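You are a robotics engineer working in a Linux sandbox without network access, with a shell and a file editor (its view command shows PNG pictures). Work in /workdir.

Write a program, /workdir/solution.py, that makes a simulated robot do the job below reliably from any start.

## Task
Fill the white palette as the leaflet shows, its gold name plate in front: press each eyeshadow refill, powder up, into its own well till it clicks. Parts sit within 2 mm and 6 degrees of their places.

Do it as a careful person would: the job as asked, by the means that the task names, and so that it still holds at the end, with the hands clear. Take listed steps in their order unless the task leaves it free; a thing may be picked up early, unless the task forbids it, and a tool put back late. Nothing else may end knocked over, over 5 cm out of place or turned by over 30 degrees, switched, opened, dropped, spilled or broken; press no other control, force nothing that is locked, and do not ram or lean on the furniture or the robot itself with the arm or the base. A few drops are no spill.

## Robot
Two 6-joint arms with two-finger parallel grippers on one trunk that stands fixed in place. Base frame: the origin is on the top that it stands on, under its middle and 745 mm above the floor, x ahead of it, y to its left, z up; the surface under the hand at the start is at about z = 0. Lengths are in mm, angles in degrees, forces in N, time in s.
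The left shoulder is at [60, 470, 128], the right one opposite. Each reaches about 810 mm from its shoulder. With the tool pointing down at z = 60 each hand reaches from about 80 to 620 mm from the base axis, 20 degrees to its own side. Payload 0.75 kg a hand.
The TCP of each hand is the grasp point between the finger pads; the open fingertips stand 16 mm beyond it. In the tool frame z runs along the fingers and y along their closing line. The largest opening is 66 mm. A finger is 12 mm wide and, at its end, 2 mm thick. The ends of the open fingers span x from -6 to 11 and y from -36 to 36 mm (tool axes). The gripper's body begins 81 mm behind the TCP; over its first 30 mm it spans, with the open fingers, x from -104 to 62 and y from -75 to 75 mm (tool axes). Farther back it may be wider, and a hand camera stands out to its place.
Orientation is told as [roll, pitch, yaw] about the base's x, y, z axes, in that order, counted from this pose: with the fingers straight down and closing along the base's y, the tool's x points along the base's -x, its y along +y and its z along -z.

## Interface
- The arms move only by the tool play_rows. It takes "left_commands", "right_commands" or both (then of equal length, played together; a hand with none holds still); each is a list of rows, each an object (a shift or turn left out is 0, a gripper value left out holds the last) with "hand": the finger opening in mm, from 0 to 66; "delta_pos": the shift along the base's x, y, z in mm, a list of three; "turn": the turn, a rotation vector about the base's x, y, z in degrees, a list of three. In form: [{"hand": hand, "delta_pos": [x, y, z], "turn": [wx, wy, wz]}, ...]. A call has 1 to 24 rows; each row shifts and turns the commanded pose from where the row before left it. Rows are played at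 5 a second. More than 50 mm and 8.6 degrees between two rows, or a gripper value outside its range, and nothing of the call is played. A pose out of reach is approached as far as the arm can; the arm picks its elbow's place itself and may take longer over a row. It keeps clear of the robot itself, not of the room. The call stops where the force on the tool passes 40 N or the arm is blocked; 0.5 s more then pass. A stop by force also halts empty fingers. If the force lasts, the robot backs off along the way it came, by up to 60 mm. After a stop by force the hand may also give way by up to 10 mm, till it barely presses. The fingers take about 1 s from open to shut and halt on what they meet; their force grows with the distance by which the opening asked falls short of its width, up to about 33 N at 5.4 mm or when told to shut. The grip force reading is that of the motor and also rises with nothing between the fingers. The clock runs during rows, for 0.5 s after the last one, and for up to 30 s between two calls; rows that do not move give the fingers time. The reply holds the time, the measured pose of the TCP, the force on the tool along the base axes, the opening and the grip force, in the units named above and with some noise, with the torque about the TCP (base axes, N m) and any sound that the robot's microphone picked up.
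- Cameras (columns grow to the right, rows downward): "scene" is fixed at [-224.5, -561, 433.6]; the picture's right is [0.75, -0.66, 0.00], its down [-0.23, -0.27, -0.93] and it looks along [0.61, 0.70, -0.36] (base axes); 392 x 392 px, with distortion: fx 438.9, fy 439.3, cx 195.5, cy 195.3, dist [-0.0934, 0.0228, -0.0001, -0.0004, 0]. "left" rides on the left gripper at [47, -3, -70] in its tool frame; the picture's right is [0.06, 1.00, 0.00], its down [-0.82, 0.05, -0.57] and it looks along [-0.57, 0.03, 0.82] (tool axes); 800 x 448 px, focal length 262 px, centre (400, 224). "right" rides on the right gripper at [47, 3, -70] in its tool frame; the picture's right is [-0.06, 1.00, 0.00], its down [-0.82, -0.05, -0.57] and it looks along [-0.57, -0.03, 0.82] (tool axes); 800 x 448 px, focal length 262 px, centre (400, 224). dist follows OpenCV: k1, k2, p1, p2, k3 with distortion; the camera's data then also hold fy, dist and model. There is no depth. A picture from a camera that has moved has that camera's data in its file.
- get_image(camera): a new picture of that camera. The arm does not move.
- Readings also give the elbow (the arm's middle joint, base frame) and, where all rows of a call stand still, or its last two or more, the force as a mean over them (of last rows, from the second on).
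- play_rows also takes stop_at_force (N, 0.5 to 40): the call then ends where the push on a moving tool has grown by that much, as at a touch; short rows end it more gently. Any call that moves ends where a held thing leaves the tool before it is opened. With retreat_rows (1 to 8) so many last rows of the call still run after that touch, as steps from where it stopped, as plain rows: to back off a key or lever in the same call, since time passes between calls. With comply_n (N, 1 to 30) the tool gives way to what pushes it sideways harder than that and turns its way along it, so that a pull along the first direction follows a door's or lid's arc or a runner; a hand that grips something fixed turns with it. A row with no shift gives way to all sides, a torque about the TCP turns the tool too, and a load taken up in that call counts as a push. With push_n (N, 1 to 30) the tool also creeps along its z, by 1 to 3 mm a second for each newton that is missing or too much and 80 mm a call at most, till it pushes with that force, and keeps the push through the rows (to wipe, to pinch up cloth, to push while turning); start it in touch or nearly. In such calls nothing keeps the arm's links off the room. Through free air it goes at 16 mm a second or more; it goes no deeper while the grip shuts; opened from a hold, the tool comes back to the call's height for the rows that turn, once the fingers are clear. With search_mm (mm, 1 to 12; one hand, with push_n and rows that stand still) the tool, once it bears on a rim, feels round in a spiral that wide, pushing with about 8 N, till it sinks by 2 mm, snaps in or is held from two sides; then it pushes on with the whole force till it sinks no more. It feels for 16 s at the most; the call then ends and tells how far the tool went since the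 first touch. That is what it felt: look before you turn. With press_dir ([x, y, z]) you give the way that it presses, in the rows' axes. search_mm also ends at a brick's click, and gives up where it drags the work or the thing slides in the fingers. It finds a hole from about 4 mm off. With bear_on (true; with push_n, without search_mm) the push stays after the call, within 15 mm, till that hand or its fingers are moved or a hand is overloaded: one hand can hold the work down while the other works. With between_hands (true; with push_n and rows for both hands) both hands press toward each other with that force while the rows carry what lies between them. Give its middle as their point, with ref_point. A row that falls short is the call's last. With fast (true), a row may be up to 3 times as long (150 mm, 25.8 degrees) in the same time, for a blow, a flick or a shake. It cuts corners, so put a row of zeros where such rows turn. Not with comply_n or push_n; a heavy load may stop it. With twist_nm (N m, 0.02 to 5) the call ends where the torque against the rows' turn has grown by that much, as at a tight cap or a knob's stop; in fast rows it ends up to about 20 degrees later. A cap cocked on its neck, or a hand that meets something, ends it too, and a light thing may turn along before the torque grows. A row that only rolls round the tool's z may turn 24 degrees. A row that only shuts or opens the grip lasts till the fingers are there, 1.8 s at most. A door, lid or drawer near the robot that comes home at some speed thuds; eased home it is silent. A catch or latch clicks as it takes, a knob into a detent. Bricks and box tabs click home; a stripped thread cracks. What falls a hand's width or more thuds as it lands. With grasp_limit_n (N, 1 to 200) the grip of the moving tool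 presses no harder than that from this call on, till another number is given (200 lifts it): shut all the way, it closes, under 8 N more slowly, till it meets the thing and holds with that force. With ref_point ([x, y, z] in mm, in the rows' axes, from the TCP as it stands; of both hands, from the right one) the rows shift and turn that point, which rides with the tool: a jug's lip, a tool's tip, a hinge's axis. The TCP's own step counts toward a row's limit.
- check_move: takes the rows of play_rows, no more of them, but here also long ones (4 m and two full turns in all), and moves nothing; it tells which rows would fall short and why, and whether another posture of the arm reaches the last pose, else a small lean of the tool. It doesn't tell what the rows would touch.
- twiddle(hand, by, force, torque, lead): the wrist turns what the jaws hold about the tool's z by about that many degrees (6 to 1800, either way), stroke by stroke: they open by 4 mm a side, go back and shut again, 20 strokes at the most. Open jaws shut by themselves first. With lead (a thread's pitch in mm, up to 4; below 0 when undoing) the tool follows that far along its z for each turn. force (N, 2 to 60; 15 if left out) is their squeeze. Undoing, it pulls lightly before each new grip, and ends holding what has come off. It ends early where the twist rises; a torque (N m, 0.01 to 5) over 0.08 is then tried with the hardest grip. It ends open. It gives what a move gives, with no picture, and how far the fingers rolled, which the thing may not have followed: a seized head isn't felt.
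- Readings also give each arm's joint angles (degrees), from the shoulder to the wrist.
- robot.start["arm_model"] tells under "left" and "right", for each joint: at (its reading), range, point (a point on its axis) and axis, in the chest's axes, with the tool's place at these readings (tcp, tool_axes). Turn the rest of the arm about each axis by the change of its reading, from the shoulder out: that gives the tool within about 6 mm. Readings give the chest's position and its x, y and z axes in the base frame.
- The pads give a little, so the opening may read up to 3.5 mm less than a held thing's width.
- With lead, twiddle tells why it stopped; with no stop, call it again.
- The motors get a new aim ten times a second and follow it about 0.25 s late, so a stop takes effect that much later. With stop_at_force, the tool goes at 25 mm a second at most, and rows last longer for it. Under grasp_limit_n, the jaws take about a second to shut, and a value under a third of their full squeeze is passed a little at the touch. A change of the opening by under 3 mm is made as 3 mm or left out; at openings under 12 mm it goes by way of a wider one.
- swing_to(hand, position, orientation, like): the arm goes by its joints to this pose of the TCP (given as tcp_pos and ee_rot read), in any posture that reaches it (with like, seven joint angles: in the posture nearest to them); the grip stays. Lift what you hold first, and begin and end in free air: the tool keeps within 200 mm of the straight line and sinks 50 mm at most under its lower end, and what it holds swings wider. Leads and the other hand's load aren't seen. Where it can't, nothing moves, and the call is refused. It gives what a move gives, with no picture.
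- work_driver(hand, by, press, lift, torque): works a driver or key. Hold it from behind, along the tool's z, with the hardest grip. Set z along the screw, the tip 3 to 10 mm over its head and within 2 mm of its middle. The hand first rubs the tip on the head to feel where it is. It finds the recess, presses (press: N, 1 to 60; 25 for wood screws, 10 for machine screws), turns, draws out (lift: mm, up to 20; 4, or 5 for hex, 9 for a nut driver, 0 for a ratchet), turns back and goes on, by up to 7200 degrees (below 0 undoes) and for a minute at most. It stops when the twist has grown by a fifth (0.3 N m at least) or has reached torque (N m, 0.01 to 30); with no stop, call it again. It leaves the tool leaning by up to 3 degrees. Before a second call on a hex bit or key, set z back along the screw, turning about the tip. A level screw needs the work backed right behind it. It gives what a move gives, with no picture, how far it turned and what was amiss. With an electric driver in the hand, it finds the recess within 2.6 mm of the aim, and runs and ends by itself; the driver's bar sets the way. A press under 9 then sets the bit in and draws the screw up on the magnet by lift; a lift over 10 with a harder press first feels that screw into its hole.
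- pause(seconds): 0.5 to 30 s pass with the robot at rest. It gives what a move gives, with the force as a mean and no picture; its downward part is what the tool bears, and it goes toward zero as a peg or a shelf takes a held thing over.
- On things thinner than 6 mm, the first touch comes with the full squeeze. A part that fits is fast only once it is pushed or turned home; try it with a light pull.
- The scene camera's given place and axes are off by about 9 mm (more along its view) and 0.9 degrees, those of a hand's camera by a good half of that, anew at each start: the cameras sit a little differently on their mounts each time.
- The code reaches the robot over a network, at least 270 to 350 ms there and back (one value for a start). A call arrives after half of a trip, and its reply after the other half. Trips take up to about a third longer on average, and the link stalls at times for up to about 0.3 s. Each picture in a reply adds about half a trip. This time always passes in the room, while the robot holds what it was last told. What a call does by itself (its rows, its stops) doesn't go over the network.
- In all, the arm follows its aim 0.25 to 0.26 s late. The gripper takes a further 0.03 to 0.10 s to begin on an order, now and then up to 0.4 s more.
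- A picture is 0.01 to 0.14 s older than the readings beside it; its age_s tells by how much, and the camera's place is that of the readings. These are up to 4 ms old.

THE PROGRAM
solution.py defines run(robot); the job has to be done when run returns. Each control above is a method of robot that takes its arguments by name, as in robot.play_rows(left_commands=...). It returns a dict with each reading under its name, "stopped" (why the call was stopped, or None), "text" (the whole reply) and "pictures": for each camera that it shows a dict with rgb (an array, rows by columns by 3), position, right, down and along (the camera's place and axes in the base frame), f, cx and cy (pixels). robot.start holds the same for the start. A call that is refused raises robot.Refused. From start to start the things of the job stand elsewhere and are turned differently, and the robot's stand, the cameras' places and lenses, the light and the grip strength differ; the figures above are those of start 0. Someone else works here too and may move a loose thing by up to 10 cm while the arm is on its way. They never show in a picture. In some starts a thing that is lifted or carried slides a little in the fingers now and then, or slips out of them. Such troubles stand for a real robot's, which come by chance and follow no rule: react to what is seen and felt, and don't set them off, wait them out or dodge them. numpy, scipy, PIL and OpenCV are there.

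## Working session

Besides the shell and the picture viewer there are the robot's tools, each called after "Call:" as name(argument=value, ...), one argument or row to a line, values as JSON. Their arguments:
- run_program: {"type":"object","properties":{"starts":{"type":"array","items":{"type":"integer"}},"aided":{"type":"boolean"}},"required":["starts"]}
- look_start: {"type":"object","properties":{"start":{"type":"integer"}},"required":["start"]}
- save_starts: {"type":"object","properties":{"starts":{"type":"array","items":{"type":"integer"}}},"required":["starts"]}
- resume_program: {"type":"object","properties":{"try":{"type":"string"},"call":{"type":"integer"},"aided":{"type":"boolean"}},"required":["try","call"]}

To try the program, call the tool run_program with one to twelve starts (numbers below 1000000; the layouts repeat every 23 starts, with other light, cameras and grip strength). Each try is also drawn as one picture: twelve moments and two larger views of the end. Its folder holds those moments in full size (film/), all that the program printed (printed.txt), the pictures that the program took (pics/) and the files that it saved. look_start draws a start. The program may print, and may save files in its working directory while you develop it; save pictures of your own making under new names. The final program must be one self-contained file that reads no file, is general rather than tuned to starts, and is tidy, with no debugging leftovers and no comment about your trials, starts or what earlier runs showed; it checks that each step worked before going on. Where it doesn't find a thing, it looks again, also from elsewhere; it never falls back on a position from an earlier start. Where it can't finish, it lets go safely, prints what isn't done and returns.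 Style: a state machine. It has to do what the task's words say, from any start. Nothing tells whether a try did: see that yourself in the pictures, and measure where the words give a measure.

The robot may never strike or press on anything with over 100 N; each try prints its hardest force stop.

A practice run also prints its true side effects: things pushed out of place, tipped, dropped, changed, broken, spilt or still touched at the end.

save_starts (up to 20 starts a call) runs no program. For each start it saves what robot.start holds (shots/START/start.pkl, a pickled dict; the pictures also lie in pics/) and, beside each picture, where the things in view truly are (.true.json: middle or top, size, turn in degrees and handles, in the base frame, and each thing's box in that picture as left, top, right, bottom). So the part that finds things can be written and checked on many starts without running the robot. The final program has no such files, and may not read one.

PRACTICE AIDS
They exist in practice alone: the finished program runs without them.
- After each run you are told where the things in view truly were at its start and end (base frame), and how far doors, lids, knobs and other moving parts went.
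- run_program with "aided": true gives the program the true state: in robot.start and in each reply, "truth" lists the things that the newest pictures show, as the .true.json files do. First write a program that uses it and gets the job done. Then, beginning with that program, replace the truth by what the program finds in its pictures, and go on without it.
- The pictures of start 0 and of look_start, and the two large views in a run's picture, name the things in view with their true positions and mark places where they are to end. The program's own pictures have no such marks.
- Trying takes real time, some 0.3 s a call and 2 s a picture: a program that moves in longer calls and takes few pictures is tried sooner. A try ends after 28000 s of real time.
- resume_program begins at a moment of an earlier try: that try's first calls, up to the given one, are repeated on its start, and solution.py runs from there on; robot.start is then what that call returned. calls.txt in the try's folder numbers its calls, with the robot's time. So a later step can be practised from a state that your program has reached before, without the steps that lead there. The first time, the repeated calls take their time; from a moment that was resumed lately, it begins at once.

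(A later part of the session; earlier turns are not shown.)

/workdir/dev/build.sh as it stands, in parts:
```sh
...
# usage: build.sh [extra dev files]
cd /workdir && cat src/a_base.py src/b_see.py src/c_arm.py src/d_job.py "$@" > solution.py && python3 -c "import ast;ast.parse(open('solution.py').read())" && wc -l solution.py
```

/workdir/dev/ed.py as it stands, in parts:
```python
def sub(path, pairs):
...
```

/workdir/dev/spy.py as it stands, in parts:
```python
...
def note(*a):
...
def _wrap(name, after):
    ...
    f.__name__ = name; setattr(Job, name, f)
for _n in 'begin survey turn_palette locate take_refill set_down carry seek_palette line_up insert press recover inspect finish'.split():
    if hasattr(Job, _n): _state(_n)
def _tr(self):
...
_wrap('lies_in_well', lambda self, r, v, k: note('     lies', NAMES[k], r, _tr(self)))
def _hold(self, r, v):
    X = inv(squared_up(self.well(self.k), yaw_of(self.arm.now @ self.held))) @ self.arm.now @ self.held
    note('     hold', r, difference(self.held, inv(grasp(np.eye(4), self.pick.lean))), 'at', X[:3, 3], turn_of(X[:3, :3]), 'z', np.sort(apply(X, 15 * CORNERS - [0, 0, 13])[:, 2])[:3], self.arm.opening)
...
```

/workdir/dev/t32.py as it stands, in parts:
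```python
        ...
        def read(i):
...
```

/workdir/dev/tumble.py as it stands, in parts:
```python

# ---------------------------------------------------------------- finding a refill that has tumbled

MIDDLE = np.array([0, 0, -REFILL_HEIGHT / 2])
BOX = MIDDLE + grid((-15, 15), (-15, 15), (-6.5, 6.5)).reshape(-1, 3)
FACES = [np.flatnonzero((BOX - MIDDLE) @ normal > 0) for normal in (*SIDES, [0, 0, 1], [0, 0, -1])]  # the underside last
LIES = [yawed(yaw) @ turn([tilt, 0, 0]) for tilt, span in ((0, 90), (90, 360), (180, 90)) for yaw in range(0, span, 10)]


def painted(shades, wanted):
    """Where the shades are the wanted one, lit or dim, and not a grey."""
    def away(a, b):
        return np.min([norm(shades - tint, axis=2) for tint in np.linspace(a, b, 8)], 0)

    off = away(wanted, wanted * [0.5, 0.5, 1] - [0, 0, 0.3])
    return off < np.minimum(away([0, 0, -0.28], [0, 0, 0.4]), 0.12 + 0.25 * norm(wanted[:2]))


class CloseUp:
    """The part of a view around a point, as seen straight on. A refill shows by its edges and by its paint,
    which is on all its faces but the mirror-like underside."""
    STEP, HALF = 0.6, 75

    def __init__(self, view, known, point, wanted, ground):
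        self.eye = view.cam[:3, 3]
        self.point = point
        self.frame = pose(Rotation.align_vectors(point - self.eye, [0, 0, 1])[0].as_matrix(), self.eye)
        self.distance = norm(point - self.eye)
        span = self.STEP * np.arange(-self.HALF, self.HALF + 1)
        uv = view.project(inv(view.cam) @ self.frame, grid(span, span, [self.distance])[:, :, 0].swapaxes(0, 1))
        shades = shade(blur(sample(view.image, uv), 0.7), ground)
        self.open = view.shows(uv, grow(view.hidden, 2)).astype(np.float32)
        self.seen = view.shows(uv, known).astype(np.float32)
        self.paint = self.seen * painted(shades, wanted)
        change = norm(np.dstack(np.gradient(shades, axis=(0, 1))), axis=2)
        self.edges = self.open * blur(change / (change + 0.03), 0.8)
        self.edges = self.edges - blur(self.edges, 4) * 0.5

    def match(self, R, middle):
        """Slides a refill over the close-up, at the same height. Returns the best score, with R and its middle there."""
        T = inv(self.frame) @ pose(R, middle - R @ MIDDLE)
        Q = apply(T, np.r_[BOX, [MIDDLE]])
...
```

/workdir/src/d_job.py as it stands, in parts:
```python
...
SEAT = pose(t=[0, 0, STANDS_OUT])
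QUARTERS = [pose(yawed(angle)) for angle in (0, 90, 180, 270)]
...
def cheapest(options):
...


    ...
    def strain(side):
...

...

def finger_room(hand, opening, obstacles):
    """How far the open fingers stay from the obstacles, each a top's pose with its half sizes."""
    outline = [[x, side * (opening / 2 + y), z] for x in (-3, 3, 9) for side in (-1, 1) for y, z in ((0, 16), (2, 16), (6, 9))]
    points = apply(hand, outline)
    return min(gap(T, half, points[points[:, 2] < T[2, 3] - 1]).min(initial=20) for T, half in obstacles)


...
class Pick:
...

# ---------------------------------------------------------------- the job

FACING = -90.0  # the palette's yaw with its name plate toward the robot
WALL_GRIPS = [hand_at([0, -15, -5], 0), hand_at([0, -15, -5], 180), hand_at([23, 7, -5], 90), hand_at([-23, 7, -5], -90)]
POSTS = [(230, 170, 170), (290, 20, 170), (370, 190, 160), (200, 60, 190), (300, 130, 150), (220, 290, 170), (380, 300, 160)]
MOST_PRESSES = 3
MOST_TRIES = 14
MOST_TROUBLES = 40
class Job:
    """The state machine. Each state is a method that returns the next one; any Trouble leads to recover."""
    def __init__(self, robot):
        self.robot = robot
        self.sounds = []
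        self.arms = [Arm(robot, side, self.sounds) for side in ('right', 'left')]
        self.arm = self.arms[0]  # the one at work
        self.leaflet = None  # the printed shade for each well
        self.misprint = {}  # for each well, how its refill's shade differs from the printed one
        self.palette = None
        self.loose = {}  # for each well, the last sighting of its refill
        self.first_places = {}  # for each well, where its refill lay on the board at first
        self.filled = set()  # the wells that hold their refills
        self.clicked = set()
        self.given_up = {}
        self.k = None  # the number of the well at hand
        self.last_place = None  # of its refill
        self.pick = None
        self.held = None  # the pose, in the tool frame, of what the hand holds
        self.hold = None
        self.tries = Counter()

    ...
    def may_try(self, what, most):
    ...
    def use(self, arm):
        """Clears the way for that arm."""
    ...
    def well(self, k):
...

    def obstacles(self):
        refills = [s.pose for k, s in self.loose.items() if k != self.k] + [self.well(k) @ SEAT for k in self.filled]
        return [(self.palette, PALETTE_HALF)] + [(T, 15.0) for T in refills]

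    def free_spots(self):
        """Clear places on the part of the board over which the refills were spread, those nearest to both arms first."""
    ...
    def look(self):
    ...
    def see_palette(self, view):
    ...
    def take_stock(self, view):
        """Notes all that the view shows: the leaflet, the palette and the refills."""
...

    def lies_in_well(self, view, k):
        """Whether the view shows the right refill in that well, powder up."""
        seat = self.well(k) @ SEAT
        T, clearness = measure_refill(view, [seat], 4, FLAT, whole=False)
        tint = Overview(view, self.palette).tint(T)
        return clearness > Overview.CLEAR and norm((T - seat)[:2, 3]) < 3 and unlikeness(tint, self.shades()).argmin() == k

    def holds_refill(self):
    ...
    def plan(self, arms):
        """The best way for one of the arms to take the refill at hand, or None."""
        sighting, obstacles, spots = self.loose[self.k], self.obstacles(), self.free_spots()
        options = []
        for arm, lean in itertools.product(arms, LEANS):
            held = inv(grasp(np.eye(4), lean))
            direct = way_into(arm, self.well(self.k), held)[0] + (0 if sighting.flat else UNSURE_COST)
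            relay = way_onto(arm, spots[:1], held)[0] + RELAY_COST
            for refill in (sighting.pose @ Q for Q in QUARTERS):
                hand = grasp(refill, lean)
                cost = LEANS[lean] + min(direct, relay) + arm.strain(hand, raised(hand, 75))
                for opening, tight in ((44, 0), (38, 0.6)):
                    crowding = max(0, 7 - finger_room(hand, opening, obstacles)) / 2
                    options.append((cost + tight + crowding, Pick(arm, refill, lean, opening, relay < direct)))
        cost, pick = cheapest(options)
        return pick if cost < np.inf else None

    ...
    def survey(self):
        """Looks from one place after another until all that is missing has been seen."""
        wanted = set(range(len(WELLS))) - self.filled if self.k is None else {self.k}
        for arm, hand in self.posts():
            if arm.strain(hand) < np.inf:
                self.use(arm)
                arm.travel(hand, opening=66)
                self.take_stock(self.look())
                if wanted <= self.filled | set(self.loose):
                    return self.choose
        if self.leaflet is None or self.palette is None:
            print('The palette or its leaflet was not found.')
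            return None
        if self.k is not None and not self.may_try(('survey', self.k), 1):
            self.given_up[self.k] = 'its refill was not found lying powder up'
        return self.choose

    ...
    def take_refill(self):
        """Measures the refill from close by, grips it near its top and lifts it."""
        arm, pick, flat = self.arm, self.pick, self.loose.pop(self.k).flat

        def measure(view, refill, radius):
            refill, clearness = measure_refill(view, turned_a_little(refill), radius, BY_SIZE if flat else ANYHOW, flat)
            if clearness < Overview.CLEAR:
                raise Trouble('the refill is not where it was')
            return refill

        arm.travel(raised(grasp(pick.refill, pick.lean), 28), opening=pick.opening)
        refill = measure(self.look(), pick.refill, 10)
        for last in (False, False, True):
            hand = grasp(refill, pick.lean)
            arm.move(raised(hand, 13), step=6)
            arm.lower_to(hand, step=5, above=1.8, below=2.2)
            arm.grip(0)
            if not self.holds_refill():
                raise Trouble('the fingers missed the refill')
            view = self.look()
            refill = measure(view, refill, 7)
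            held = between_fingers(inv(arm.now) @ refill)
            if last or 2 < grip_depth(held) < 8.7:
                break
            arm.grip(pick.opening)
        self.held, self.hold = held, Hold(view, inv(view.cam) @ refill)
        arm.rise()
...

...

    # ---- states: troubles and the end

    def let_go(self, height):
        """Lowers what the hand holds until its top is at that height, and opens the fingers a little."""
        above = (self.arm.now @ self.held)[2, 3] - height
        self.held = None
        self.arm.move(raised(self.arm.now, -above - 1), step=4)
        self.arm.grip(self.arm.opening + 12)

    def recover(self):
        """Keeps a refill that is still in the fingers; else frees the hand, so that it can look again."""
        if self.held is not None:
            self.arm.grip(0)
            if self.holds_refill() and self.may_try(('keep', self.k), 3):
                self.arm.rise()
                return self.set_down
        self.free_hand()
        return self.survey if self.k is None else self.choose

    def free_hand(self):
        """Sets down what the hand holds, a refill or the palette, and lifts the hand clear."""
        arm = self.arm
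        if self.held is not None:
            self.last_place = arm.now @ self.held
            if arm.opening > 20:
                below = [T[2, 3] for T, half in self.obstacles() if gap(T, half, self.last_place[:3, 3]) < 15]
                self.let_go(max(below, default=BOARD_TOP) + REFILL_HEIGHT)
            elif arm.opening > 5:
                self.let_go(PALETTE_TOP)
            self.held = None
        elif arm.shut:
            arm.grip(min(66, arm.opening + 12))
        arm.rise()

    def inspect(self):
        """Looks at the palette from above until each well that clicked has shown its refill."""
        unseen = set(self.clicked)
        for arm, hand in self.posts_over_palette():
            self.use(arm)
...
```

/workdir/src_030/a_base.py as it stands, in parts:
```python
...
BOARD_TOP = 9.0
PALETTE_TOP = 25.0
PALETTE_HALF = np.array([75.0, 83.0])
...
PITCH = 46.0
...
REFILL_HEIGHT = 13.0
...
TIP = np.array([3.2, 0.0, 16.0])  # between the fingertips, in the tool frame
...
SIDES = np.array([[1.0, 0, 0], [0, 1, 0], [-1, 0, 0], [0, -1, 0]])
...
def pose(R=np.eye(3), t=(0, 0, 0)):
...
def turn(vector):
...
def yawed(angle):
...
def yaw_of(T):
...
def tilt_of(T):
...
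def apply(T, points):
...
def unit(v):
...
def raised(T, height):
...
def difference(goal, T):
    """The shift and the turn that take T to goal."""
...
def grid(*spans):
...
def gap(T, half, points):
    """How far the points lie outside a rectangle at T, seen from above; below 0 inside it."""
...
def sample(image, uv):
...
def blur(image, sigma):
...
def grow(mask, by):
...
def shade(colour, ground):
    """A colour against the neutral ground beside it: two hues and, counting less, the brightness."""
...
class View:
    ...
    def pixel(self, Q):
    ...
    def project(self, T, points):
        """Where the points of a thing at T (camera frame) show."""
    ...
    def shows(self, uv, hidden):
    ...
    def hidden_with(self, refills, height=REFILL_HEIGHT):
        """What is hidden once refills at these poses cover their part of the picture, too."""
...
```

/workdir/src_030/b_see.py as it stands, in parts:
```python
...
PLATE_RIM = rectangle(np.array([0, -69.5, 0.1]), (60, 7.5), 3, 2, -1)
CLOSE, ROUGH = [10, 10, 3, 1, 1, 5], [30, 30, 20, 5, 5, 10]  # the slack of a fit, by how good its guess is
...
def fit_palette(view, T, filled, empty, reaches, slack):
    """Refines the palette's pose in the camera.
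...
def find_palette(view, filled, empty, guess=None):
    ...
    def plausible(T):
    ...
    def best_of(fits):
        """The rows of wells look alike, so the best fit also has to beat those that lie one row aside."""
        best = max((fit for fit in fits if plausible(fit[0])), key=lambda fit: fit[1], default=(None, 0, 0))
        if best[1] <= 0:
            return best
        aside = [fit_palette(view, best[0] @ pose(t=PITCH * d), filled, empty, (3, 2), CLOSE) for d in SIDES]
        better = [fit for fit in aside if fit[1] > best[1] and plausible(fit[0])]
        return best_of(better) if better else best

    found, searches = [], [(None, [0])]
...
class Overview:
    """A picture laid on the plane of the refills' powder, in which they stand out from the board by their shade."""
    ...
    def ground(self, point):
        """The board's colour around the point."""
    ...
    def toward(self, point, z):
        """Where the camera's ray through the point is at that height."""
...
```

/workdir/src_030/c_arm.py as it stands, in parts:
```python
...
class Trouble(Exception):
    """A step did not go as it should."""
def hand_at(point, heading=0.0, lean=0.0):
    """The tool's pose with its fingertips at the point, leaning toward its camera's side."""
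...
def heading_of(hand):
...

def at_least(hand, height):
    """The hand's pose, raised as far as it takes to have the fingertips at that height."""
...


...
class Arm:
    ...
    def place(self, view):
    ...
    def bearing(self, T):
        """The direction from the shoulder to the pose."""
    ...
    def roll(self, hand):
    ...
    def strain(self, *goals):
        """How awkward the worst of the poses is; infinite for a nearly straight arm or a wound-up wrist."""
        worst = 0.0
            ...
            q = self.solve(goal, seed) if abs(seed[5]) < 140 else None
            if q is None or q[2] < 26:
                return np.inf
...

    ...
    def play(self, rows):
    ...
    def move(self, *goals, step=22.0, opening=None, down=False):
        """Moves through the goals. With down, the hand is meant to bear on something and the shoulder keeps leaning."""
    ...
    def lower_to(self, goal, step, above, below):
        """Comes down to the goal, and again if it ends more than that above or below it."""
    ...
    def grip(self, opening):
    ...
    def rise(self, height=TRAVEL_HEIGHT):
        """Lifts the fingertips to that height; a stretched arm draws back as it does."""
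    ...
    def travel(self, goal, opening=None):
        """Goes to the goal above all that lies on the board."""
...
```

View /workdir/dev/v.png

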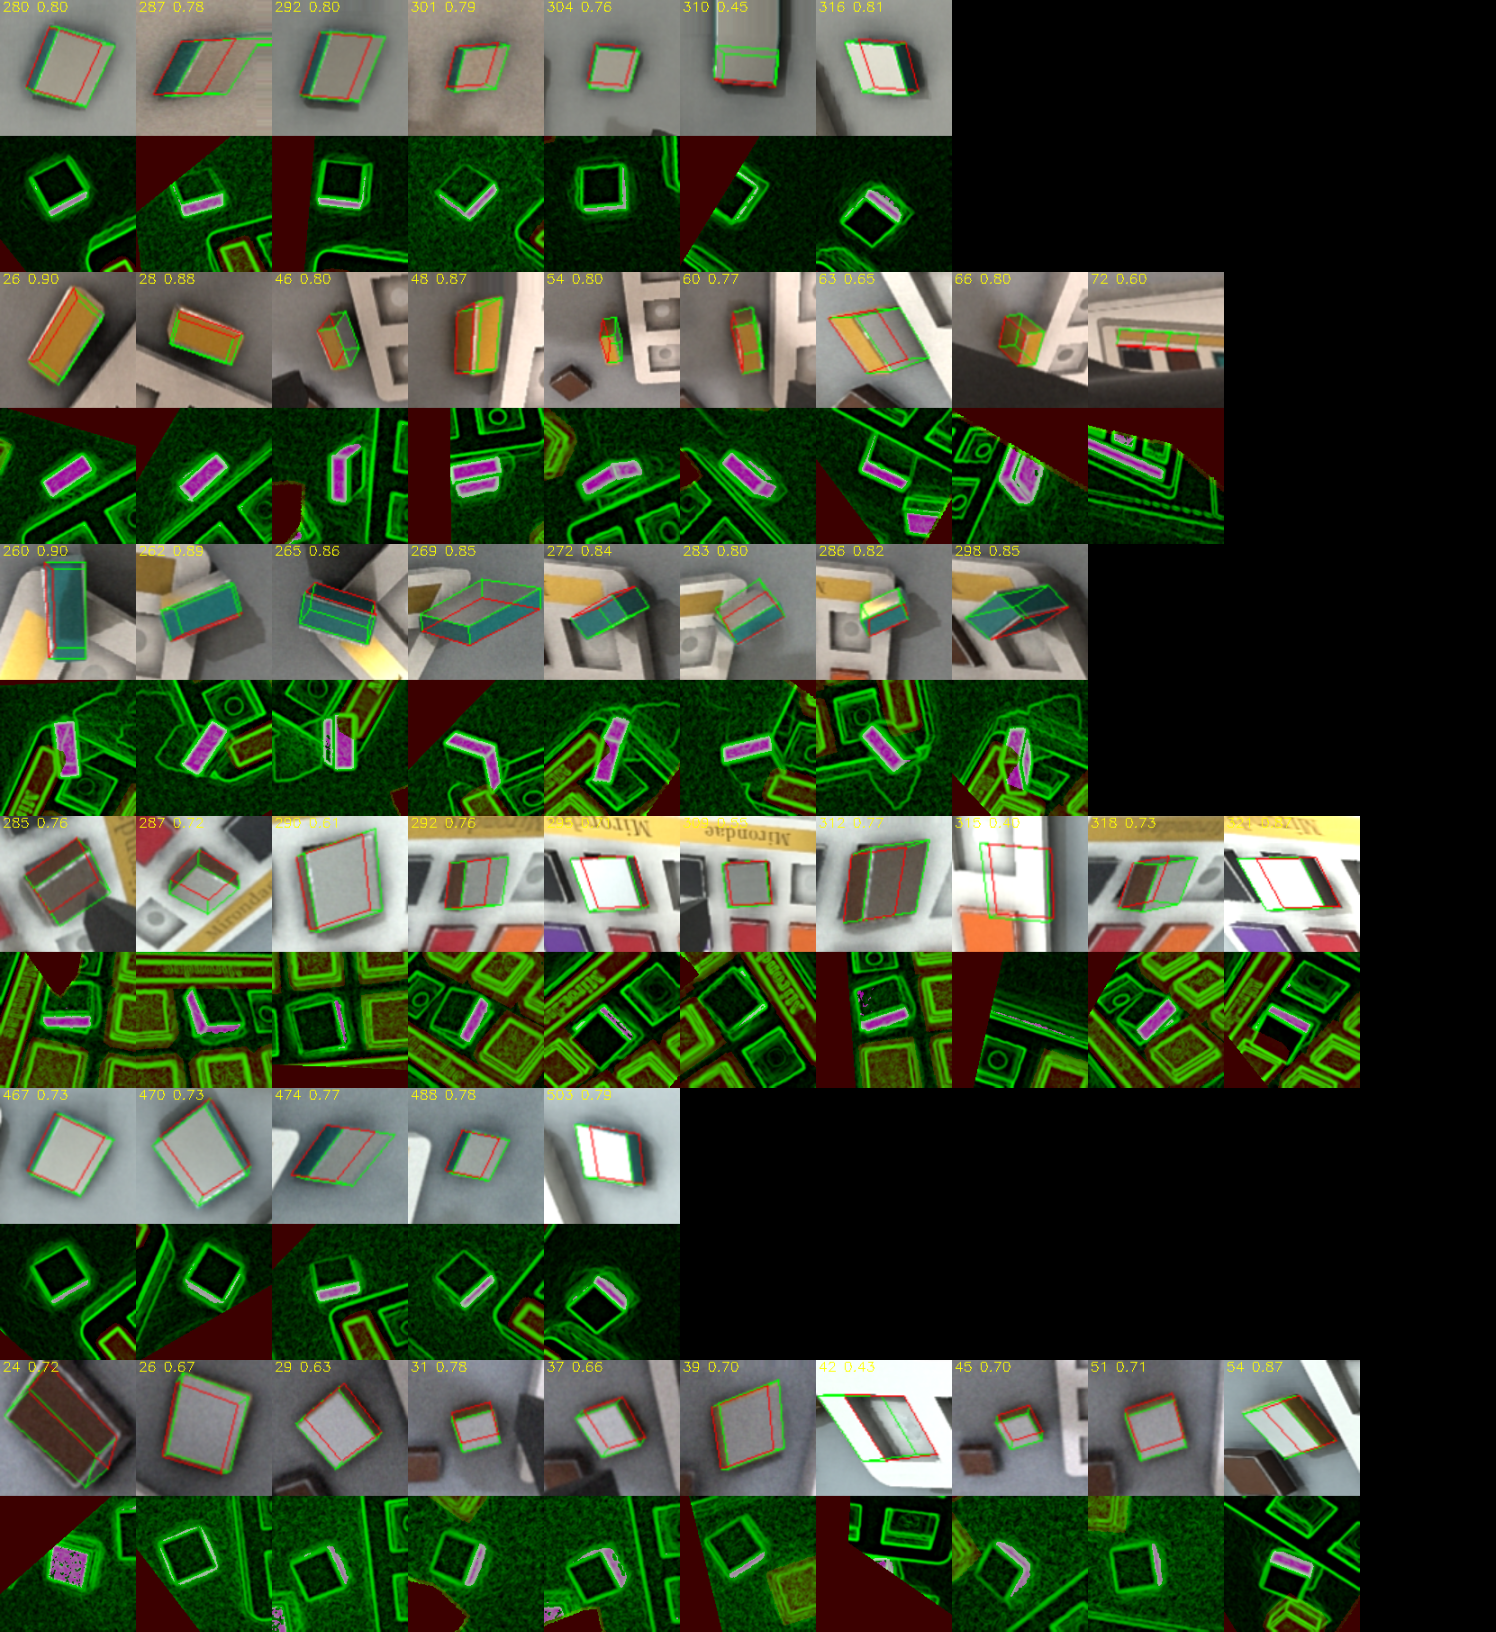

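```bash
cd /workdir; rm -rf src_032; cp -r src src_032; cd dev; cat > e100.py <<'E'
from ed import sub
open('../src/b_see.py','a').write('''

# ---------------------------------------------------------------- finding a refill that has tumbled

MIDDLE = np.array([0, 0, -REFILL_HEIGHT / 2])
BOX = grid((-14.3, 14.3), (-14.3, 14.3), (-6, 6)).reshape(-1, 3)  # a refill's rounded corners, from its middle
FACES = [BOX @ normal > 0 for normal in (*SIDES, [0, 0, 1], [0, 0, -1])]  # the underside comes last
LIES = [yawed(yaw) @ turn([tilt, 0, 0]) for tilt, span in ((0, 90), (90, 360), (180, 90)) for yaw in range(0, span, 10)]


def best(fits):
    return max(fits, key=lambda fit: fit[0], default=(0.0, None))


def painted(shades, wanted):
    """Where the shades are the wanted one, lit or dim, rather than a grey."""
    def away(a, b):
        return np.min([norm(shades - tint, axis=2) for tint in np.linspace(a, b, 8)], 0)

    off = away(wanted, wanted * [0.5, 0.5, 1] - [0, 0, 0.3])
    return off < np.minimum(away([0, 0, -0.28], [0, 0, 0.4]), 0.12 + 0.25 * norm(wanted[:2]))


class CloseUp:
    """The part of a view around a point, seen straight on, without what is known to be something else.

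    A refill shows in it by its edges and its paint, which is on all its faces but the mirror-like underside.
    """
    STEP, HALF = 0.6, 75

    def __init__(self, overview, known, point, wanted):
        view, span = overview.view, self.STEP * np.arange(-self.HALF, self.HALF + 1)
        self.point, self.toward, self.eye = point, overview.toward, view.cam[:3, 3]
        self.frame = pose(Rotation.align_vectors(point - self.eye, [0, 0, 1])[0].as_matrix(), self.eye)
        self.distance = norm(point - self.eye)
        uv = view.project(inv(view.cam) @ self.frame, grid(span, span, [self.distance])[:, :, 0].swapaxes(0, 1))
        shades = shade(blur(sample(view.image, uv), 0.7), overview.ground(point))
        change = norm(np.dstack(np.gradient(shades, axis=(0, 1))), axis=2)
        edges = view.shows(uv, grow(view.hidden, 2)) * blur(change / (change + 0.03), 0.8)
        self.edges = edges - blur(edges, 4) / 2
        self.seen = np.float32(view.shows(uv, known))
        self.paint = self.seen * painted(shades, wanted)

    def match(self, T):
        """Slides a refill with its middle at T to where it fits best at that height. Returns the score and the pose."""
        C = inv(self.frame) @ T
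        corners = apply(C, BOX)
        uv = (corners[:, :2] / corners[:, 2:] - C[:2, 3] / C[2, 3]) * self.distance / self.STEP
        low = uv.min(0) - 2
        faces, lines = np.zeros((2, *np.minimum(np.ptp(uv, axis=0)[::-1] + 5, 2 * self.HALF).astype(int)), np.uint8)
        for face in FACES:
            if (corners[face].mean(0) - C[:3, 3]) @ corners[face].mean(0) < 0:
                outline = cv2.convexHull((16 * (uv[face] - low)).astype(np.int32))
                cv2.fillConvexPoly(faces, outline, int(face is not FACES[-1]), shift=4)
                cv2.polylines(lines, [outline], True, 1, shift=4)
        both, area, edges = (cv2.matchTemplate(image, np.float32(drawn), cv2.TM_CCORR)
                             for image, drawn in ((self.paint, faces), (self.seen, faces), (self.edges, lines)))
        score = 0.5 * both / (area + self.paint.sum() - both + 150) + edges / lines.sum()
        shift = self.STEP * (np.unravel_index(score.argmax(), score.shape)[::-1] - low - self.HALF)
        return score.max(), pose(T[:3, :3], self.toward(apply(self.frame, [*shift, self.distance]), T[2, 3]))

    def refine(self, fit):
        for step in (8, 8, 4, 4, 2):
            for *spin, farther in step * np.r_[np.eye(4), -np.eye(4)]:
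                R, middle = fit[1][:3, :3], fit[1][:3, 3]
                fit = best([fit, self.match(pose(turn(spin) @ R, middle + farther * unit(middle - self.eye)))])
        return fit

    def find(self, floors):
        """The score and the pose of the middle of the refill that fits best, resting on one of the floors."""
        fits = [self.match(pose(R, self.toward(self.point, z + (BOX @ R[2]).max()))) for R in LIES for z in floors]
        return best(map(self.refine, sorted(fits, key=lambda fit: -fit[0])[:8]))


def find_tumbled(view, palette, wanted, others):
    """The pose of the refill of that shade, however it lies, or None. others are the poses of the other refills."""
    overview, to_camera = Overview(view, palette), inv(view.cam)
    if overview.bare.sum() < 500:
        return None
    known, plate = view.hidden_with([to_camera @ T for T in others]), apply(to_camera @ palette, PLATE_RIM.points)
    if plate[:, 2].max() > 10:
        cv2.fillConvexPoly(known, cv2.convexHull(view.pixel(plate[plate[:, 2] > 10]).astype(np.int32)), 1)
    known = grow(known, 4)
    paint = painted(shade(overview.flat, overview.ground(overview.points[overview.seen].mean(0))), wanted)
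    paint = blur(np.float32(paint & overview.seen & view.shows(view.project(to_camera, overview.points), known)), 6)
    peaks = (paint == maximum_filter(paint, 21)) & (paint > 0.04)
    fits = []
    for point in overview.points[peaks][np.argsort(-paint[peaks])[:5]]:
        aside = gap(palette, PALETTE_HALF, point)
        floors = [BOARD_TOP] * int(aside > -15) + [PALETTE_TOP] * int(aside < 30)
        fits.append(CloseUp(overview, known, point, wanted).find(floors))
    score, T = best(fit for fit in fits if view.shows(view.project(to_camera @ fit[1], BOX), view.hidden).sum() > 5)
    return T @ pose(t=-MIDDLE) if score > 0.62 else None
''')
sub('b_see.py',[('''        best = max((fit for fit in fits if plausible(fit[0])), key=lambda fit: fit[1], default=(None, 0, 0))
        if best[1] <= 0:
            return best
        aside = [fit_palette(view, best[0] @ pose(t=PITCH * d), filled, empty, (3, 2), CLOSE) for d in SIDES]
        better = [fit for fit in aside if fit[1] > best[1] and plausible(fit[0])]
        return best_of(better) if better else best
''','''        best = max((fit for fit in fits if plausible(fit[0])), key=lambda fit: fit[1], default=(None, 0, 0))
        if best[1] <= 0:
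            return best
        aside = [fit_palette(view, best[0] @ pose(t=PITCH * d), filled, empty, (3, 2), CLOSE) for d in SIDES]
        better = [fit for fit in aside if fit[1] > best[1] and plausible(fit[0])]
        return best_of(better) if better else best
'''),
('def best(fits):','def likeliest(fits):'),('fit = best([fit,','fit = likeliest([fit,'),('return best(map(','return likeliest(map('),
('score, T = best(fit for fit in fits if view.shows(view.project(to_camera @ fit[1], BOX), view.hidden).sum() > 5)',
 'score, T = likeliest(fit for fit in fits if view.shows(view.project(to_camera @ fit[1], BOX), view.hidden).sum() > 5)')])
sub('c_arm.py',[('''def at_least(hand, height):''','''def upright(hand, height):
    """The hand's pose without its lean, with the fingertips at that height."""
    return hand_at([*apply(hand, TIP)[:2], height], heading_of(hand))


def at_least(hand, height):'''),
('''infinite for a nearly straight arm or a wound-up wrist."""''','''infinite for a nearly straight elbow or wrist, or a wound-up wrist."""'''),
('if q is None or q[2] < 26:','if q is None or q[2] < 26 or q[4] < 12:')])
sub('d_job.py',[('''def finger_room(hand, opening, obstacles):
    """How far the open fingers stay from the obstacles, each a top's pose with its half sizes."""
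    outline = [[x, side * (opening / 2 + y), z] for x in (-3, 3, 9) for side in (-1, 1) for y, z in ((0, 16), (2, 16), (6, 9))]
    points = apply(hand, outline)
    return min(gap(T, half, points[points[:, 2] < T[2, 3] - 1]).min(initial=20) for T, half in obstacles)
''','''def room_for(points, obstacles):
    """How far the points stay from the obstacles, each a top's pose with its half sizes."""
    return min(gap(T, half, points[points[:, 2] < T[2, 3] - 1]).min(initial=20) for T, half in obstacles)


def crowding(hand, opening, obstacles):
    """The cost of having the open fingers near the obstacles."""
    outline = [[x, side * (opening / 2 + y), z] for x in (-3, 3, 9) for side in (-1, 1) for y, z in ((0, 16), (2, 16), (6, 9))]
    return max(0, 7 - room_for(apply(hand, outline), obstacles)) / 2
'''),
('''                    crowding = max(0, 7 - finger_room(hand, opening, obstacles)) / 2
                    options.append((cost + tight + crowding, Pick(arm, refill, lean, opening, relay < direct)))
''','''                    pick = Pick(arm, refill, lean, opening, relay < direct)
                    options.append((cost + tight + crowding(hand, opening, obstacles), pick))
'''),
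('''

# ---------------------------------------------------------------- the job
''','''

# ---------------------------------------------------------------- planning how to right a tumbled refill

SWINGS = [(45, -33), (12, -33), (0, 45), (0, 0)]  # the hand's lean as it takes the refill and as it sets it down
SWING_OPENING = 46
GRIPPER = np.r_[grid((-104, 62), np.arange(-75, 76, 30), [-81]).reshape(-1, 3), [[66, -22, -56], [66, 22, -56]]]
BOARD_END = 480.0  # the leaflet stands beyond it


def way_to_right(arms, refill, spots, obstacles):
    """The arm and the hand's poses that take the refill and set it down as near to powder up as can be, or None."""
    def cost(arm, hand):
        gripper = apply(raised(hand, -10), GRIPPER)
        if room_for(gripper, obstacles) < 15 or gripper[:, 0].max() > BOARD_END:
            return np.inf
        return arm.strain(hand, raised(hand, 45), upright(hand, 80)) + crowding(hand, SWING_OPENING, obstacles)

    options = []
    for arm, (first, last) in itertools.product(arms, SWINGS):
        ends = (hand_at(spot[:3, 3] + MIDDLE, heading, last) for spot in spots[::2] for heading in range(0, 360, 30))
        end_cost, end = cheapest((cost(arm, end), end) for end in ends)
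        for x, y, z in ((refill @ Q)[:3, 1] for Q in QUARTERS if end_cost < np.inf):
            hand = hand_at(apply(refill, MIDDLE), np.degrees(np.arctan2(-x, y)), first)
            tilt, change = tilt_of(end @ inv(hand) @ refill), norm(difference(hand, arm.now)[3:])
            if abs(z) < 0.7:
                options.append((cost(arm, hand) + end_cost + tilt / 8 + 10 * z ** 2 + change / 90, (arm, hand, end)))
    total, way = cheapest(options)
    return way if total < np.inf else None


# ---------------------------------------------------------------- the job
'''),
('MOST_TRIES = 14','MOST_SWINGS = 10\nMOST_TRIES = 20'),
('''        self.hold = None
        self.tries''','''        self.hold = None  # follows a refill that is held powder up
        self.tries'''),
('''    def obstacles(self):
        refills = [s.pose for k, s in self.loose.items() if k != self.k] + [self.well(k) @ SEAT for k in self.filled]
        return [(self.palette, PALETTE_HALF)] + [(T, 15.0) for T in refills]
''','''    def other_refills(self):
        return [s.pose for k, s in self.loose.items() if k != self.k] + [self.well(k) @ SEAT for k in self.filled]

    def obstacles(self):
        return [(self.palette, PALETTE_HALF)] + [(T, 15.0) for T in self.other_refills()]
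'''),
('''    def lies_in_well(self, view, k):''','''    def see_tumbled(self, view):
        """Whether the view shows the refill at hand on its side or its powder. That is then its last place."""
        T = find_tumbled(view, self.palette, self.shades()[self.k], self.other_refills())
        if T is None or tilt_of(T) < 25:
            return False
        self.last_place = T
        return True

    def lies_in_well(self, view, k):'''),
('''        """Looks from one place after another until all that is missing has been seen."""
''','''        """Looks from one place after another until all that is missing has been seen.

        A refill that one round has not shown powder up is also sought on its side and its powder in the next.
        """
'''),
('''                self.take_stock(self.look())
                if wanted <= self.filled | set(self.loose):
                    return self.choose
''','''                view = self.look()
                self.take_stock(view)
                if wanted <= self.filled | set(self.loose):
                    return self.choose
                if self.tries['survey', self.k] and self.tries['swing', self.k] < MOST_SWINGS and self.see_tumbled(view):
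                    return self.right_refill
'''),
("'its refill was not found lying powder up'","'its refill was lost, or could not be turned powder up'"),
('''    # ---- states: troubles and the end
''','''    # ---- states: troubles and the end

    def plan_swing(self, arms):
        way = way_to_right(arms, self.last_place, self.free_spots(), self.obstacles())
        if way is None:
            raise Trouble('the tumbled refill is out of reach')
        return way

    def right_refill(self):
        """Takes a refill that lies on its side or its powder, and sets it down a quarter turn nearer to powder up."""
        if not self.may_try(('swing', self.k), MOST_SWINGS):
            return self.choose
        arm, first, _ = self.plan_swing(self.arms)
        self.use(arm)
        arm.travel(upright(first, 80), opening=SWING_OPENING)
        arm.move(at_least(raised(first, 35), 55), step=10)
        view = self.look()
        self.see_palette(view)
        if not self.see_tumbled(view):
            raise Trouble('the tumbled refill is not where it was')
        _, hand, end = self.plan_swing([arm])
        if norm(difference(hand, first)) > 30:
            return self.right_refill
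        arm.move(raised(hand, 25), step=6)
        arm.lower_to(hand, step=5, above=1.8, below=4)
        arm.grip(0)
        if not self.holds_refill():
            raise Trouble('the fingers missed the refill')
        self.held, self.hold = inv(arm.now) @ self.last_place, None
        arm.rise()
        arm.move(upright(arm.now, 80), upright(end, 80), raised(end, 40))
        self.see_palette(self.look())
        self.last_place = arm.now @ self.held
        self.let_go(BOARD_TOP - ((BOX + MIDDLE) @ self.last_place[2, :3]).min())
        arm.rise()
        arm.move(upright(arm.now, 80))
        return self.choose
'''),
("if self.holds_refill() and self.may_try(('keep'","if self.hold and self.holds_refill() and self.may_try(('keep'"),
])
E
PYTHONPATH=. python3 e100.py
cat > inj_tumble.py <<'E'

def inject(job, spy):
    rng = np.random.default_rng(int(abs(spy.start['left_tcp_pos'][0]) * 10))
    plan = set(int(k) for k in rng.permutation(9)[:5])
    old = Job.carry
    def carry(self):
        if self.k not in plan: return old(self)
        plan.discard(self.k); arm = self.arm
        for _ in range(200):
            p = self.palette[:3, 3] + [rng.uniform(-60, 70), arm.sign * rng.uniform(0, 170), 0]; p[2] = rng.uniform(62, 72)
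            hand = hand_at(p, arm.bearing(pose(t=p)) + rng.uniform(-90, 90), rng.choice([-35, 45, 55]) + self.pick.lean * 0)
            if arm.strain(hand, upright(hand, 80)) < np.inf and apply(hand, GRIPPER)[:, 0].max() < 470: break
        arm.move(upright(arm.now, 80), upright(hand, 80), hand)
        arm.play([{'hand': 38.0}, {}, {}]); arm.move(upright(hand, 80)); arm.grip(0)
        note('   TROUBLE injected drop', p)
        self.tries['survey', self.k] = 1
        raise Trouble('the held thing left the tool')
    carry.__name__ = 'carry'
    Job.carry = carry
E
python3 - <<'E'
s=open('spy.py').read()
s=s.replace("insert press recover inspect","insert press right_refill recover inspect")
s=s.replace("def _hold(self, r, v):","""if hasattr(Job, 'see_tumbled'):
    _wrap('see_tumbled', lambda self, r, v: note('     tumbled', self.robot.n, r and (apply(self.last_place, MIDDLE), round(tilt_of(self.last_place)), round(yaw_of(self.last_place))), 'true', _tr(self)))
    _wrap('plan_swing', lambda self, w, a: note('     swing', w[0].side, [(apply(h, TIP), round(w[0].roll(h)), round(np.degrees(np.arcsin(-h[2, 0])))) for h in w[1:]], 'ends', round(tilt_of(w[2] @ inv(w[1]) @ self.last_place))))
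    _wrap('let_go', lambda self, r, h: note('     let go', round(h), apply(self.arm.now, TIP)))
def _hold(self, r, v):""")
open('spy.py','w').write(s)
E
sh build.sh dev/spy.py dev/inj_tumble.py
```

```text
1692 solution.py
```

Call:
run_program(
  starts=[620,621,622],
  aided=true,
)

```text
start 620: the program ran to its end; ended at 453 s after 213 calls; force stops 0; side effects: none; picture: runs/033_start620/film.png
truly, at the start (base frame, mm): white refill palette middle [297.0, 60.0, 17.0], turned -90.0 degrees; cream eyeshadow refill middle [365.0, -165.0, 16.0], turned -90.0 degrees; pink eyeshadow refill middle [245.0, 215.0, 16.0], turned -90.0 degrees; gold eyeshadow refill middle [245.0, -95.0, 16.0], turned -90.0 degrees; orange eyeshadow refill middle [365.0, 285.0, 16.0], turned -90.0 degrees; red eyeshadow refill middle [365.0, 215.0, 16.0], turned -90.0 degrees; purple eyeshadow refill middle [245.0, -165.0, 16.0], turned -90.0 degrees; teal eyeshadow refill middle [245.0, 285.0, 16.0], turned -90.0 degrees; brown eyeshadow refill middle [365.0, -95.0, 16.0], turned -90.0 degrees; black eyeshadow refill middle [305.0, 250.0, 16.0], turned -90.0 degrees; grey work board middle [325.0, 60.0, 5.0], turned -90.0 degrees; palette leaflet middle [592.0, 60.0, 133.0], turned -90.0 degrees
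truly, at the end (base frame, mm): white refill palette middle [304.0, 58.0, 17.0], turned -90.0 degrees; cream eyeshadow refill middle [295.0, 66.0, 32.0], turned 143.0 degrees; orange eyeshadow refill middle [365.0, 285.0, 16.0], turned -90.0 degrees; red eyeshadow refill middle [365.0, 215.0, 16.0], turned -90.0 degrees; purple eyeshadow refill middle [312.0, 12.0, 25.0], turned -90.0 degrees; teal eyeshadow refill middle [245.0, 285.0, 16.0], turned -90.0 degrees; brown eyeshadow refill middle [365.0, -95.0, 16.0], turned -90.0 degrees; black eyeshadow refill middle [305.0, 250.0, 16.0], turned -90.0 degrees; grey work board middle [325.0, 60.0, 5.0], turned -90.0 degrees; palette leaflet middle [592.0, 60.0, 133.0], turned -90.0 degrees
carry: the held thing left the tool
carry: the held thing left the tool
survey: the left arm cannot reach [203. 114. 206.]
survey: the left arm cannot reach [257. 132. 136.]
survey: the left arm cannot reach [257. 132. 136.]
survey: the left arm cannot reach [257. 132. 136.]
survey: the left arm cannot reach [257. 132. 136.]
survey: the left arm cannot reach [257. 132. 136.]
survey: the left arm cannot reach [257. 132. 136.]
survey: the left arm cannot reach [257. 132. 136.]
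survey: the left arm cannot reach [257. 132. 136.]
survey: the left arm cannot reach [257. 132. 136.]
survey: the left arm cannot reach [257. 132. 136.]
survey: the left arm cannot reach [257. 132. 136.]
survey: the left arm cannot reach [257. 132. 136.]
survey: the left arm cannot reach [257. 132. 136.]
survey: the left arm cannot reach [257. 132. 136.]
survey: the left arm cannot reach [257. 132. 136.]
survey: the left arm cannot reach [257. 132. 136.]
survey: the left arm cannot reach [257. 132. 136.]
locate: the left arm cannot reach [369. 215. 107.]
survey: the left arm cannot reach [369. 217. 136.]
locate: the left arm cannot reach [368. 217. 106.]
survey: the left arm cannot reach [368. 215. 116.]
survey: the left arm cannot reach [368. 215. 116.]
survey: the left arm cannot reach [368. 215. 116.]
survey: the left arm cannot reach [368. 215. 116.]
survey: the left arm cannot reach [368. 215. 116.]
survey: the left arm cannot reach [368. 215. 116.]
survey: the left arm cannot reach [368. 215. 116.]
survey: the left arm cannot reach [368. 215. 116.]
survey: the left arm cannot reach [368. 215. 116.]
survey: the left arm cannot reach [368. 215. 116.]
survey: the left arm cannot reach [368. 215. 116.]
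survey: the left arm cannot reach [368. 215. 116.]
survey: the left arm cannot reach [368. 215. 116.]
survey: the left arm cannot reach [368. 215. 116.]
survey: the left arm cannot reach [368. 215. 116.]
survey: the left arm cannot reach [368. 215. 116.]
locate: the left arm cannot reach [369. 286. 108.]
survey: the left arm cannot reach [368. 284. 116.]
finish: the left arm cannot reach [303. 450. 186.]
Not done: well 3, its refill did not click in after many tries.
Not done: well 5, its refill did not click in after many tries.
Not done: well 6, it was not reached.
Not done: well 7, it was not reached.
Not done: well 8, it was not reached.
Not done: well 9, it was not reached.
calls 213 t 453 cpu 92

start 621: the program ran to its end; ended at 1306 s after 518 calls; force stops 0; side effects: none; picture: runs/033_start621/film.png
truly, at the start (base frame, mm): white refill palette middle [279.0, 9.0, 17.0], turned -105.0 degrees; cream eyeshadow refill middle [365.0, -215.0, 16.0], turned -90.0 degrees; pink eyeshadow refill middle [245.0, 165.0, 16.0], turned -90.0 degrees; gold eyeshadow refill middle [245.0, -145.0, 16.0], turned -90.0 degrees; orange eyeshadow refill middle [365.0, 235.0, 16.0], turned -90.0 degrees; red eyeshadow refill middle [348.0, 176.0, 16.0], turned -179.0 degrees; purple eyeshadow refill middle [245.0, -215.0, 16.0], turned -90.0 degrees; teal eyeshadow refill middle [248.0, 246.0, 16.0], turned 117.0 degrees; brown eyeshadow refill middle [365.0, -145.0, 16.0], turned -90.0 degrees; black eyeshadow refill middle [305.0, 200.0, 16.0], turned -90.0 degrees; grey work board middle [325.0, 10.0, 5.0], turned -90.0 degrees; palette leaflet middle [592.0, 10.0, 133.0], turned -90.0 degrees
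truly, at the end (base frame, mm): white refill palette middle [294.0, 4.0, 17.0], turned -86.0 degrees; cream eyeshadow refill middle [280.0, -88.0, 16.0], turned -176.0 degrees; pink eyeshadow refill middle [348.0, 8.0, 25.0], turned -85.0 degrees; gold eyeshadow refill middle [351.0, -38.0, 25.0], turned -86.0 degrees; orange eyeshadow refill middle [299.0, 50.0, 25.0], turned -86.0 degrees; red eyeshadow refill middle [302.0, 4.0, 25.0], turned -86.0 degrees; purple eyeshadow refill middle [305.0, -42.0, 25.0], turned -86.0 degrees; teal eyeshadow refill middle [253.0, 47.0, 25.0], turned 94.0 degrees; brown eyeshadow refill middle [256.0, 1.0, 25.0], turned -87.0 degrees; black eyeshadow refill middle [260.0, -45.0, 25.0], turned -85.0 degrees
carry: the held thing left the tool
take_refill: the refill is not where it was
take_refill: the fingers missed the refill
carry: the held thing left the tool
carry: the held thing left the tool
take_refill: the fingers missed the refill
right_refill: the tumbled refill is not where it was
right_refill: the tumbled refill is not where it was
right_refill: the tumbled refill is not where it was
right_refill: the tumbled refill is not where it was
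right_refill: the tumbled refill is not where it was
carry: the held thing left the tool
carry: the held thing left the tool
carry: the refill is no longer in the fingers
recover: the right arm stopped: stopped in row 1 (right hand): the held thing left the tool; the commanded pose is now the measured one
Not done: well 3, its refill did not click in after many tries.
calls 518 t 1306 cpu 213

start 622: the program ran to its end; ended at 143 s after 61 calls; force stops 0; side effects: none; picture: runs/033_start622/film.png
truly, at the start (base frame, mm): white refill palette middle [278.0, 60.0, 17.0], turned -60.0 degrees; cream eyeshadow refill middle [365.0, -165.0, 16.0], turned -90.0 degrees; pink eyeshadow refill middle [245.0, 215.0, 16.0], turned -90.0 degrees; gold eyeshadow refill middle [242.0, -107.0, 16.0], turned -159.0 degrees; orange eyeshadow refill middle [365.0, 285.0, 16.0], turned -90.0 degrees; red eyeshadow refill middle [365.0, 215.0, 16.0], turned -90.0 degrees; purple eyeshadow refill middle [245.0, -165.0, 16.0], turned -90.0 degrees; teal eyeshadow refill middle [239.0, 303.0, 16.0], turned 35.0 degrees; brown eyeshadow refill middle [365.0, -95.0, 16.0], turned -90.0 degrees; black eyeshadow refill middle [305.0, 250.0, 16.0], turned -90.0 degrees; grey work board middle [325.0, 60.0, 5.0], turned -90.0 degrees; palette leaflet middle [597.0, 60.0, 133.0], turned -90.0 degrees
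truly, at the end (base frame, mm): white refill palette middle [282.0, 59.0, 17.0], turned -90.0 degrees; cream eyeshadow refill middle [365.0, -165.0, 16.0], turned -90.0 degrees; pink eyeshadow refill middle [273.0, 222.0, 16.0], turned -53.0 degrees; gold eyeshadow refill middle [336.0, 13.0, 25.0], turned -179.0 degrees; orange eyeshadow refill middle [365.0, 285.0, 16.0], turned -90.0 degrees; red eyeshadow refill middle [365.0, 215.0, 16.0], turned -90.0 degrees; purple eyeshadow refill middle [245.0, -165.0, 16.0], turned -90.0 degrees; teal eyeshadow refill middle [239.0, 303.0, 16.0], turned 35.0 degrees; brown eyeshadow refill middle [365.0, -95.0, 16.0], turned -90.0 degrees; black eyeshadow refill middle [305.0, 250.0, 16.0], turned -90.0 degrees; grey work board middle [325.0, 60.0, 5.0], turned -90.0 degrees; palette leaflet middle [597.0, 60.0, 133.0], turned -90.0 degrees
ld thing left the tool
take_refill: the left arm cannot reach [278. 213.  76.]
survey: the left arm cannot reach [277. 209. 116.]
survey: the left arm cannot reach [277. 209. 116.]
survey: the left arm cannot reach [277. 209. 116.]
survey: the left arm cannot reach [277. 209. 116.]
survey: the left arm cannot reach [277. 209. 116.]
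survey: the left arm cannot reach [277. 209. 116.]
survey: the left arm cannot reach [277. 209. 116.]
survey: the left arm cannot reach [277. 209. 116.]
survey: the left arm cannot reach [277. 209. 116.]
survey: the left arm cannot reach [277. 209. 116.]
survey: the left arm cannot reach [277. 209. 116.]
survey: the left arm cannot reach [277. 209. 116.]
survey: the left arm cannot reach [277. 209. 116.]
survey: the left arm cannot reach [277. 209. 116.]
survey: the left arm cannot reach [277. 209. 116.]
survey: the left arm cannot reach [277. 209. 116.]
survey: the left arm cannot reach [277. 209. 116.]
locate: the left arm cannot reach [303. 450. 186.]
survey: the left arm cannot reach [303. 450. 186.]
survey: the left arm cannot reach [303. 450. 186.]
survey: the left arm cannot reach [303. 450. 186.]
survey: the left arm cannot reach [303. 450. 186.]
survey: the left arm cannot reach [303. 450. 186.]
survey: the left arm cannot reach [303. 450. 186.]
survey: the left arm cannot reach [303. 450. 186.]
survey: the left arm cannot reach [303. 450. 186.]
survey: the left arm cannot reach [303. 450. 186.]
survey: the left arm cannot reach [303. 450. 186.]
survey: the left arm cannot reach [303. 450. 186.]
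survey: the left arm cannot reach [303. 450. 186.]
survey: the left arm cannot reach [303. 450. 186.]
survey: the left arm cannot reach [303. 450. 186.]
survey: the left arm cannot reach [303. 450. 186.]
survey: the left arm cannot reach [303. 450. 186.]
survey: the left arm cannot reach [303. 450. 186.]
survey: the left arm cannot reach [303. 450. 186.]
survey: the left arm cannot reach [303. 450. 186.]
locate: the left arm cannot reach [303. 450. 186.]
survey: the left arm cannot reach [ 245. -157.  115.]
finish: the left arm cannot reach [303. 450. 186.]
Not done: well 2, its refill did not click in after many tries.
Not done: well 3, its refill did not click in after many tries.
Not done: well 4, it was not reached.
Not done: well 5, it was not reached.
Not done: well 6, it was not reached.
Not done: well 7, it was not reached.
Not done: well 8, it was not reached.
Not done: well 9, it was not reached.
calls 61 t 142 cpu 31
```

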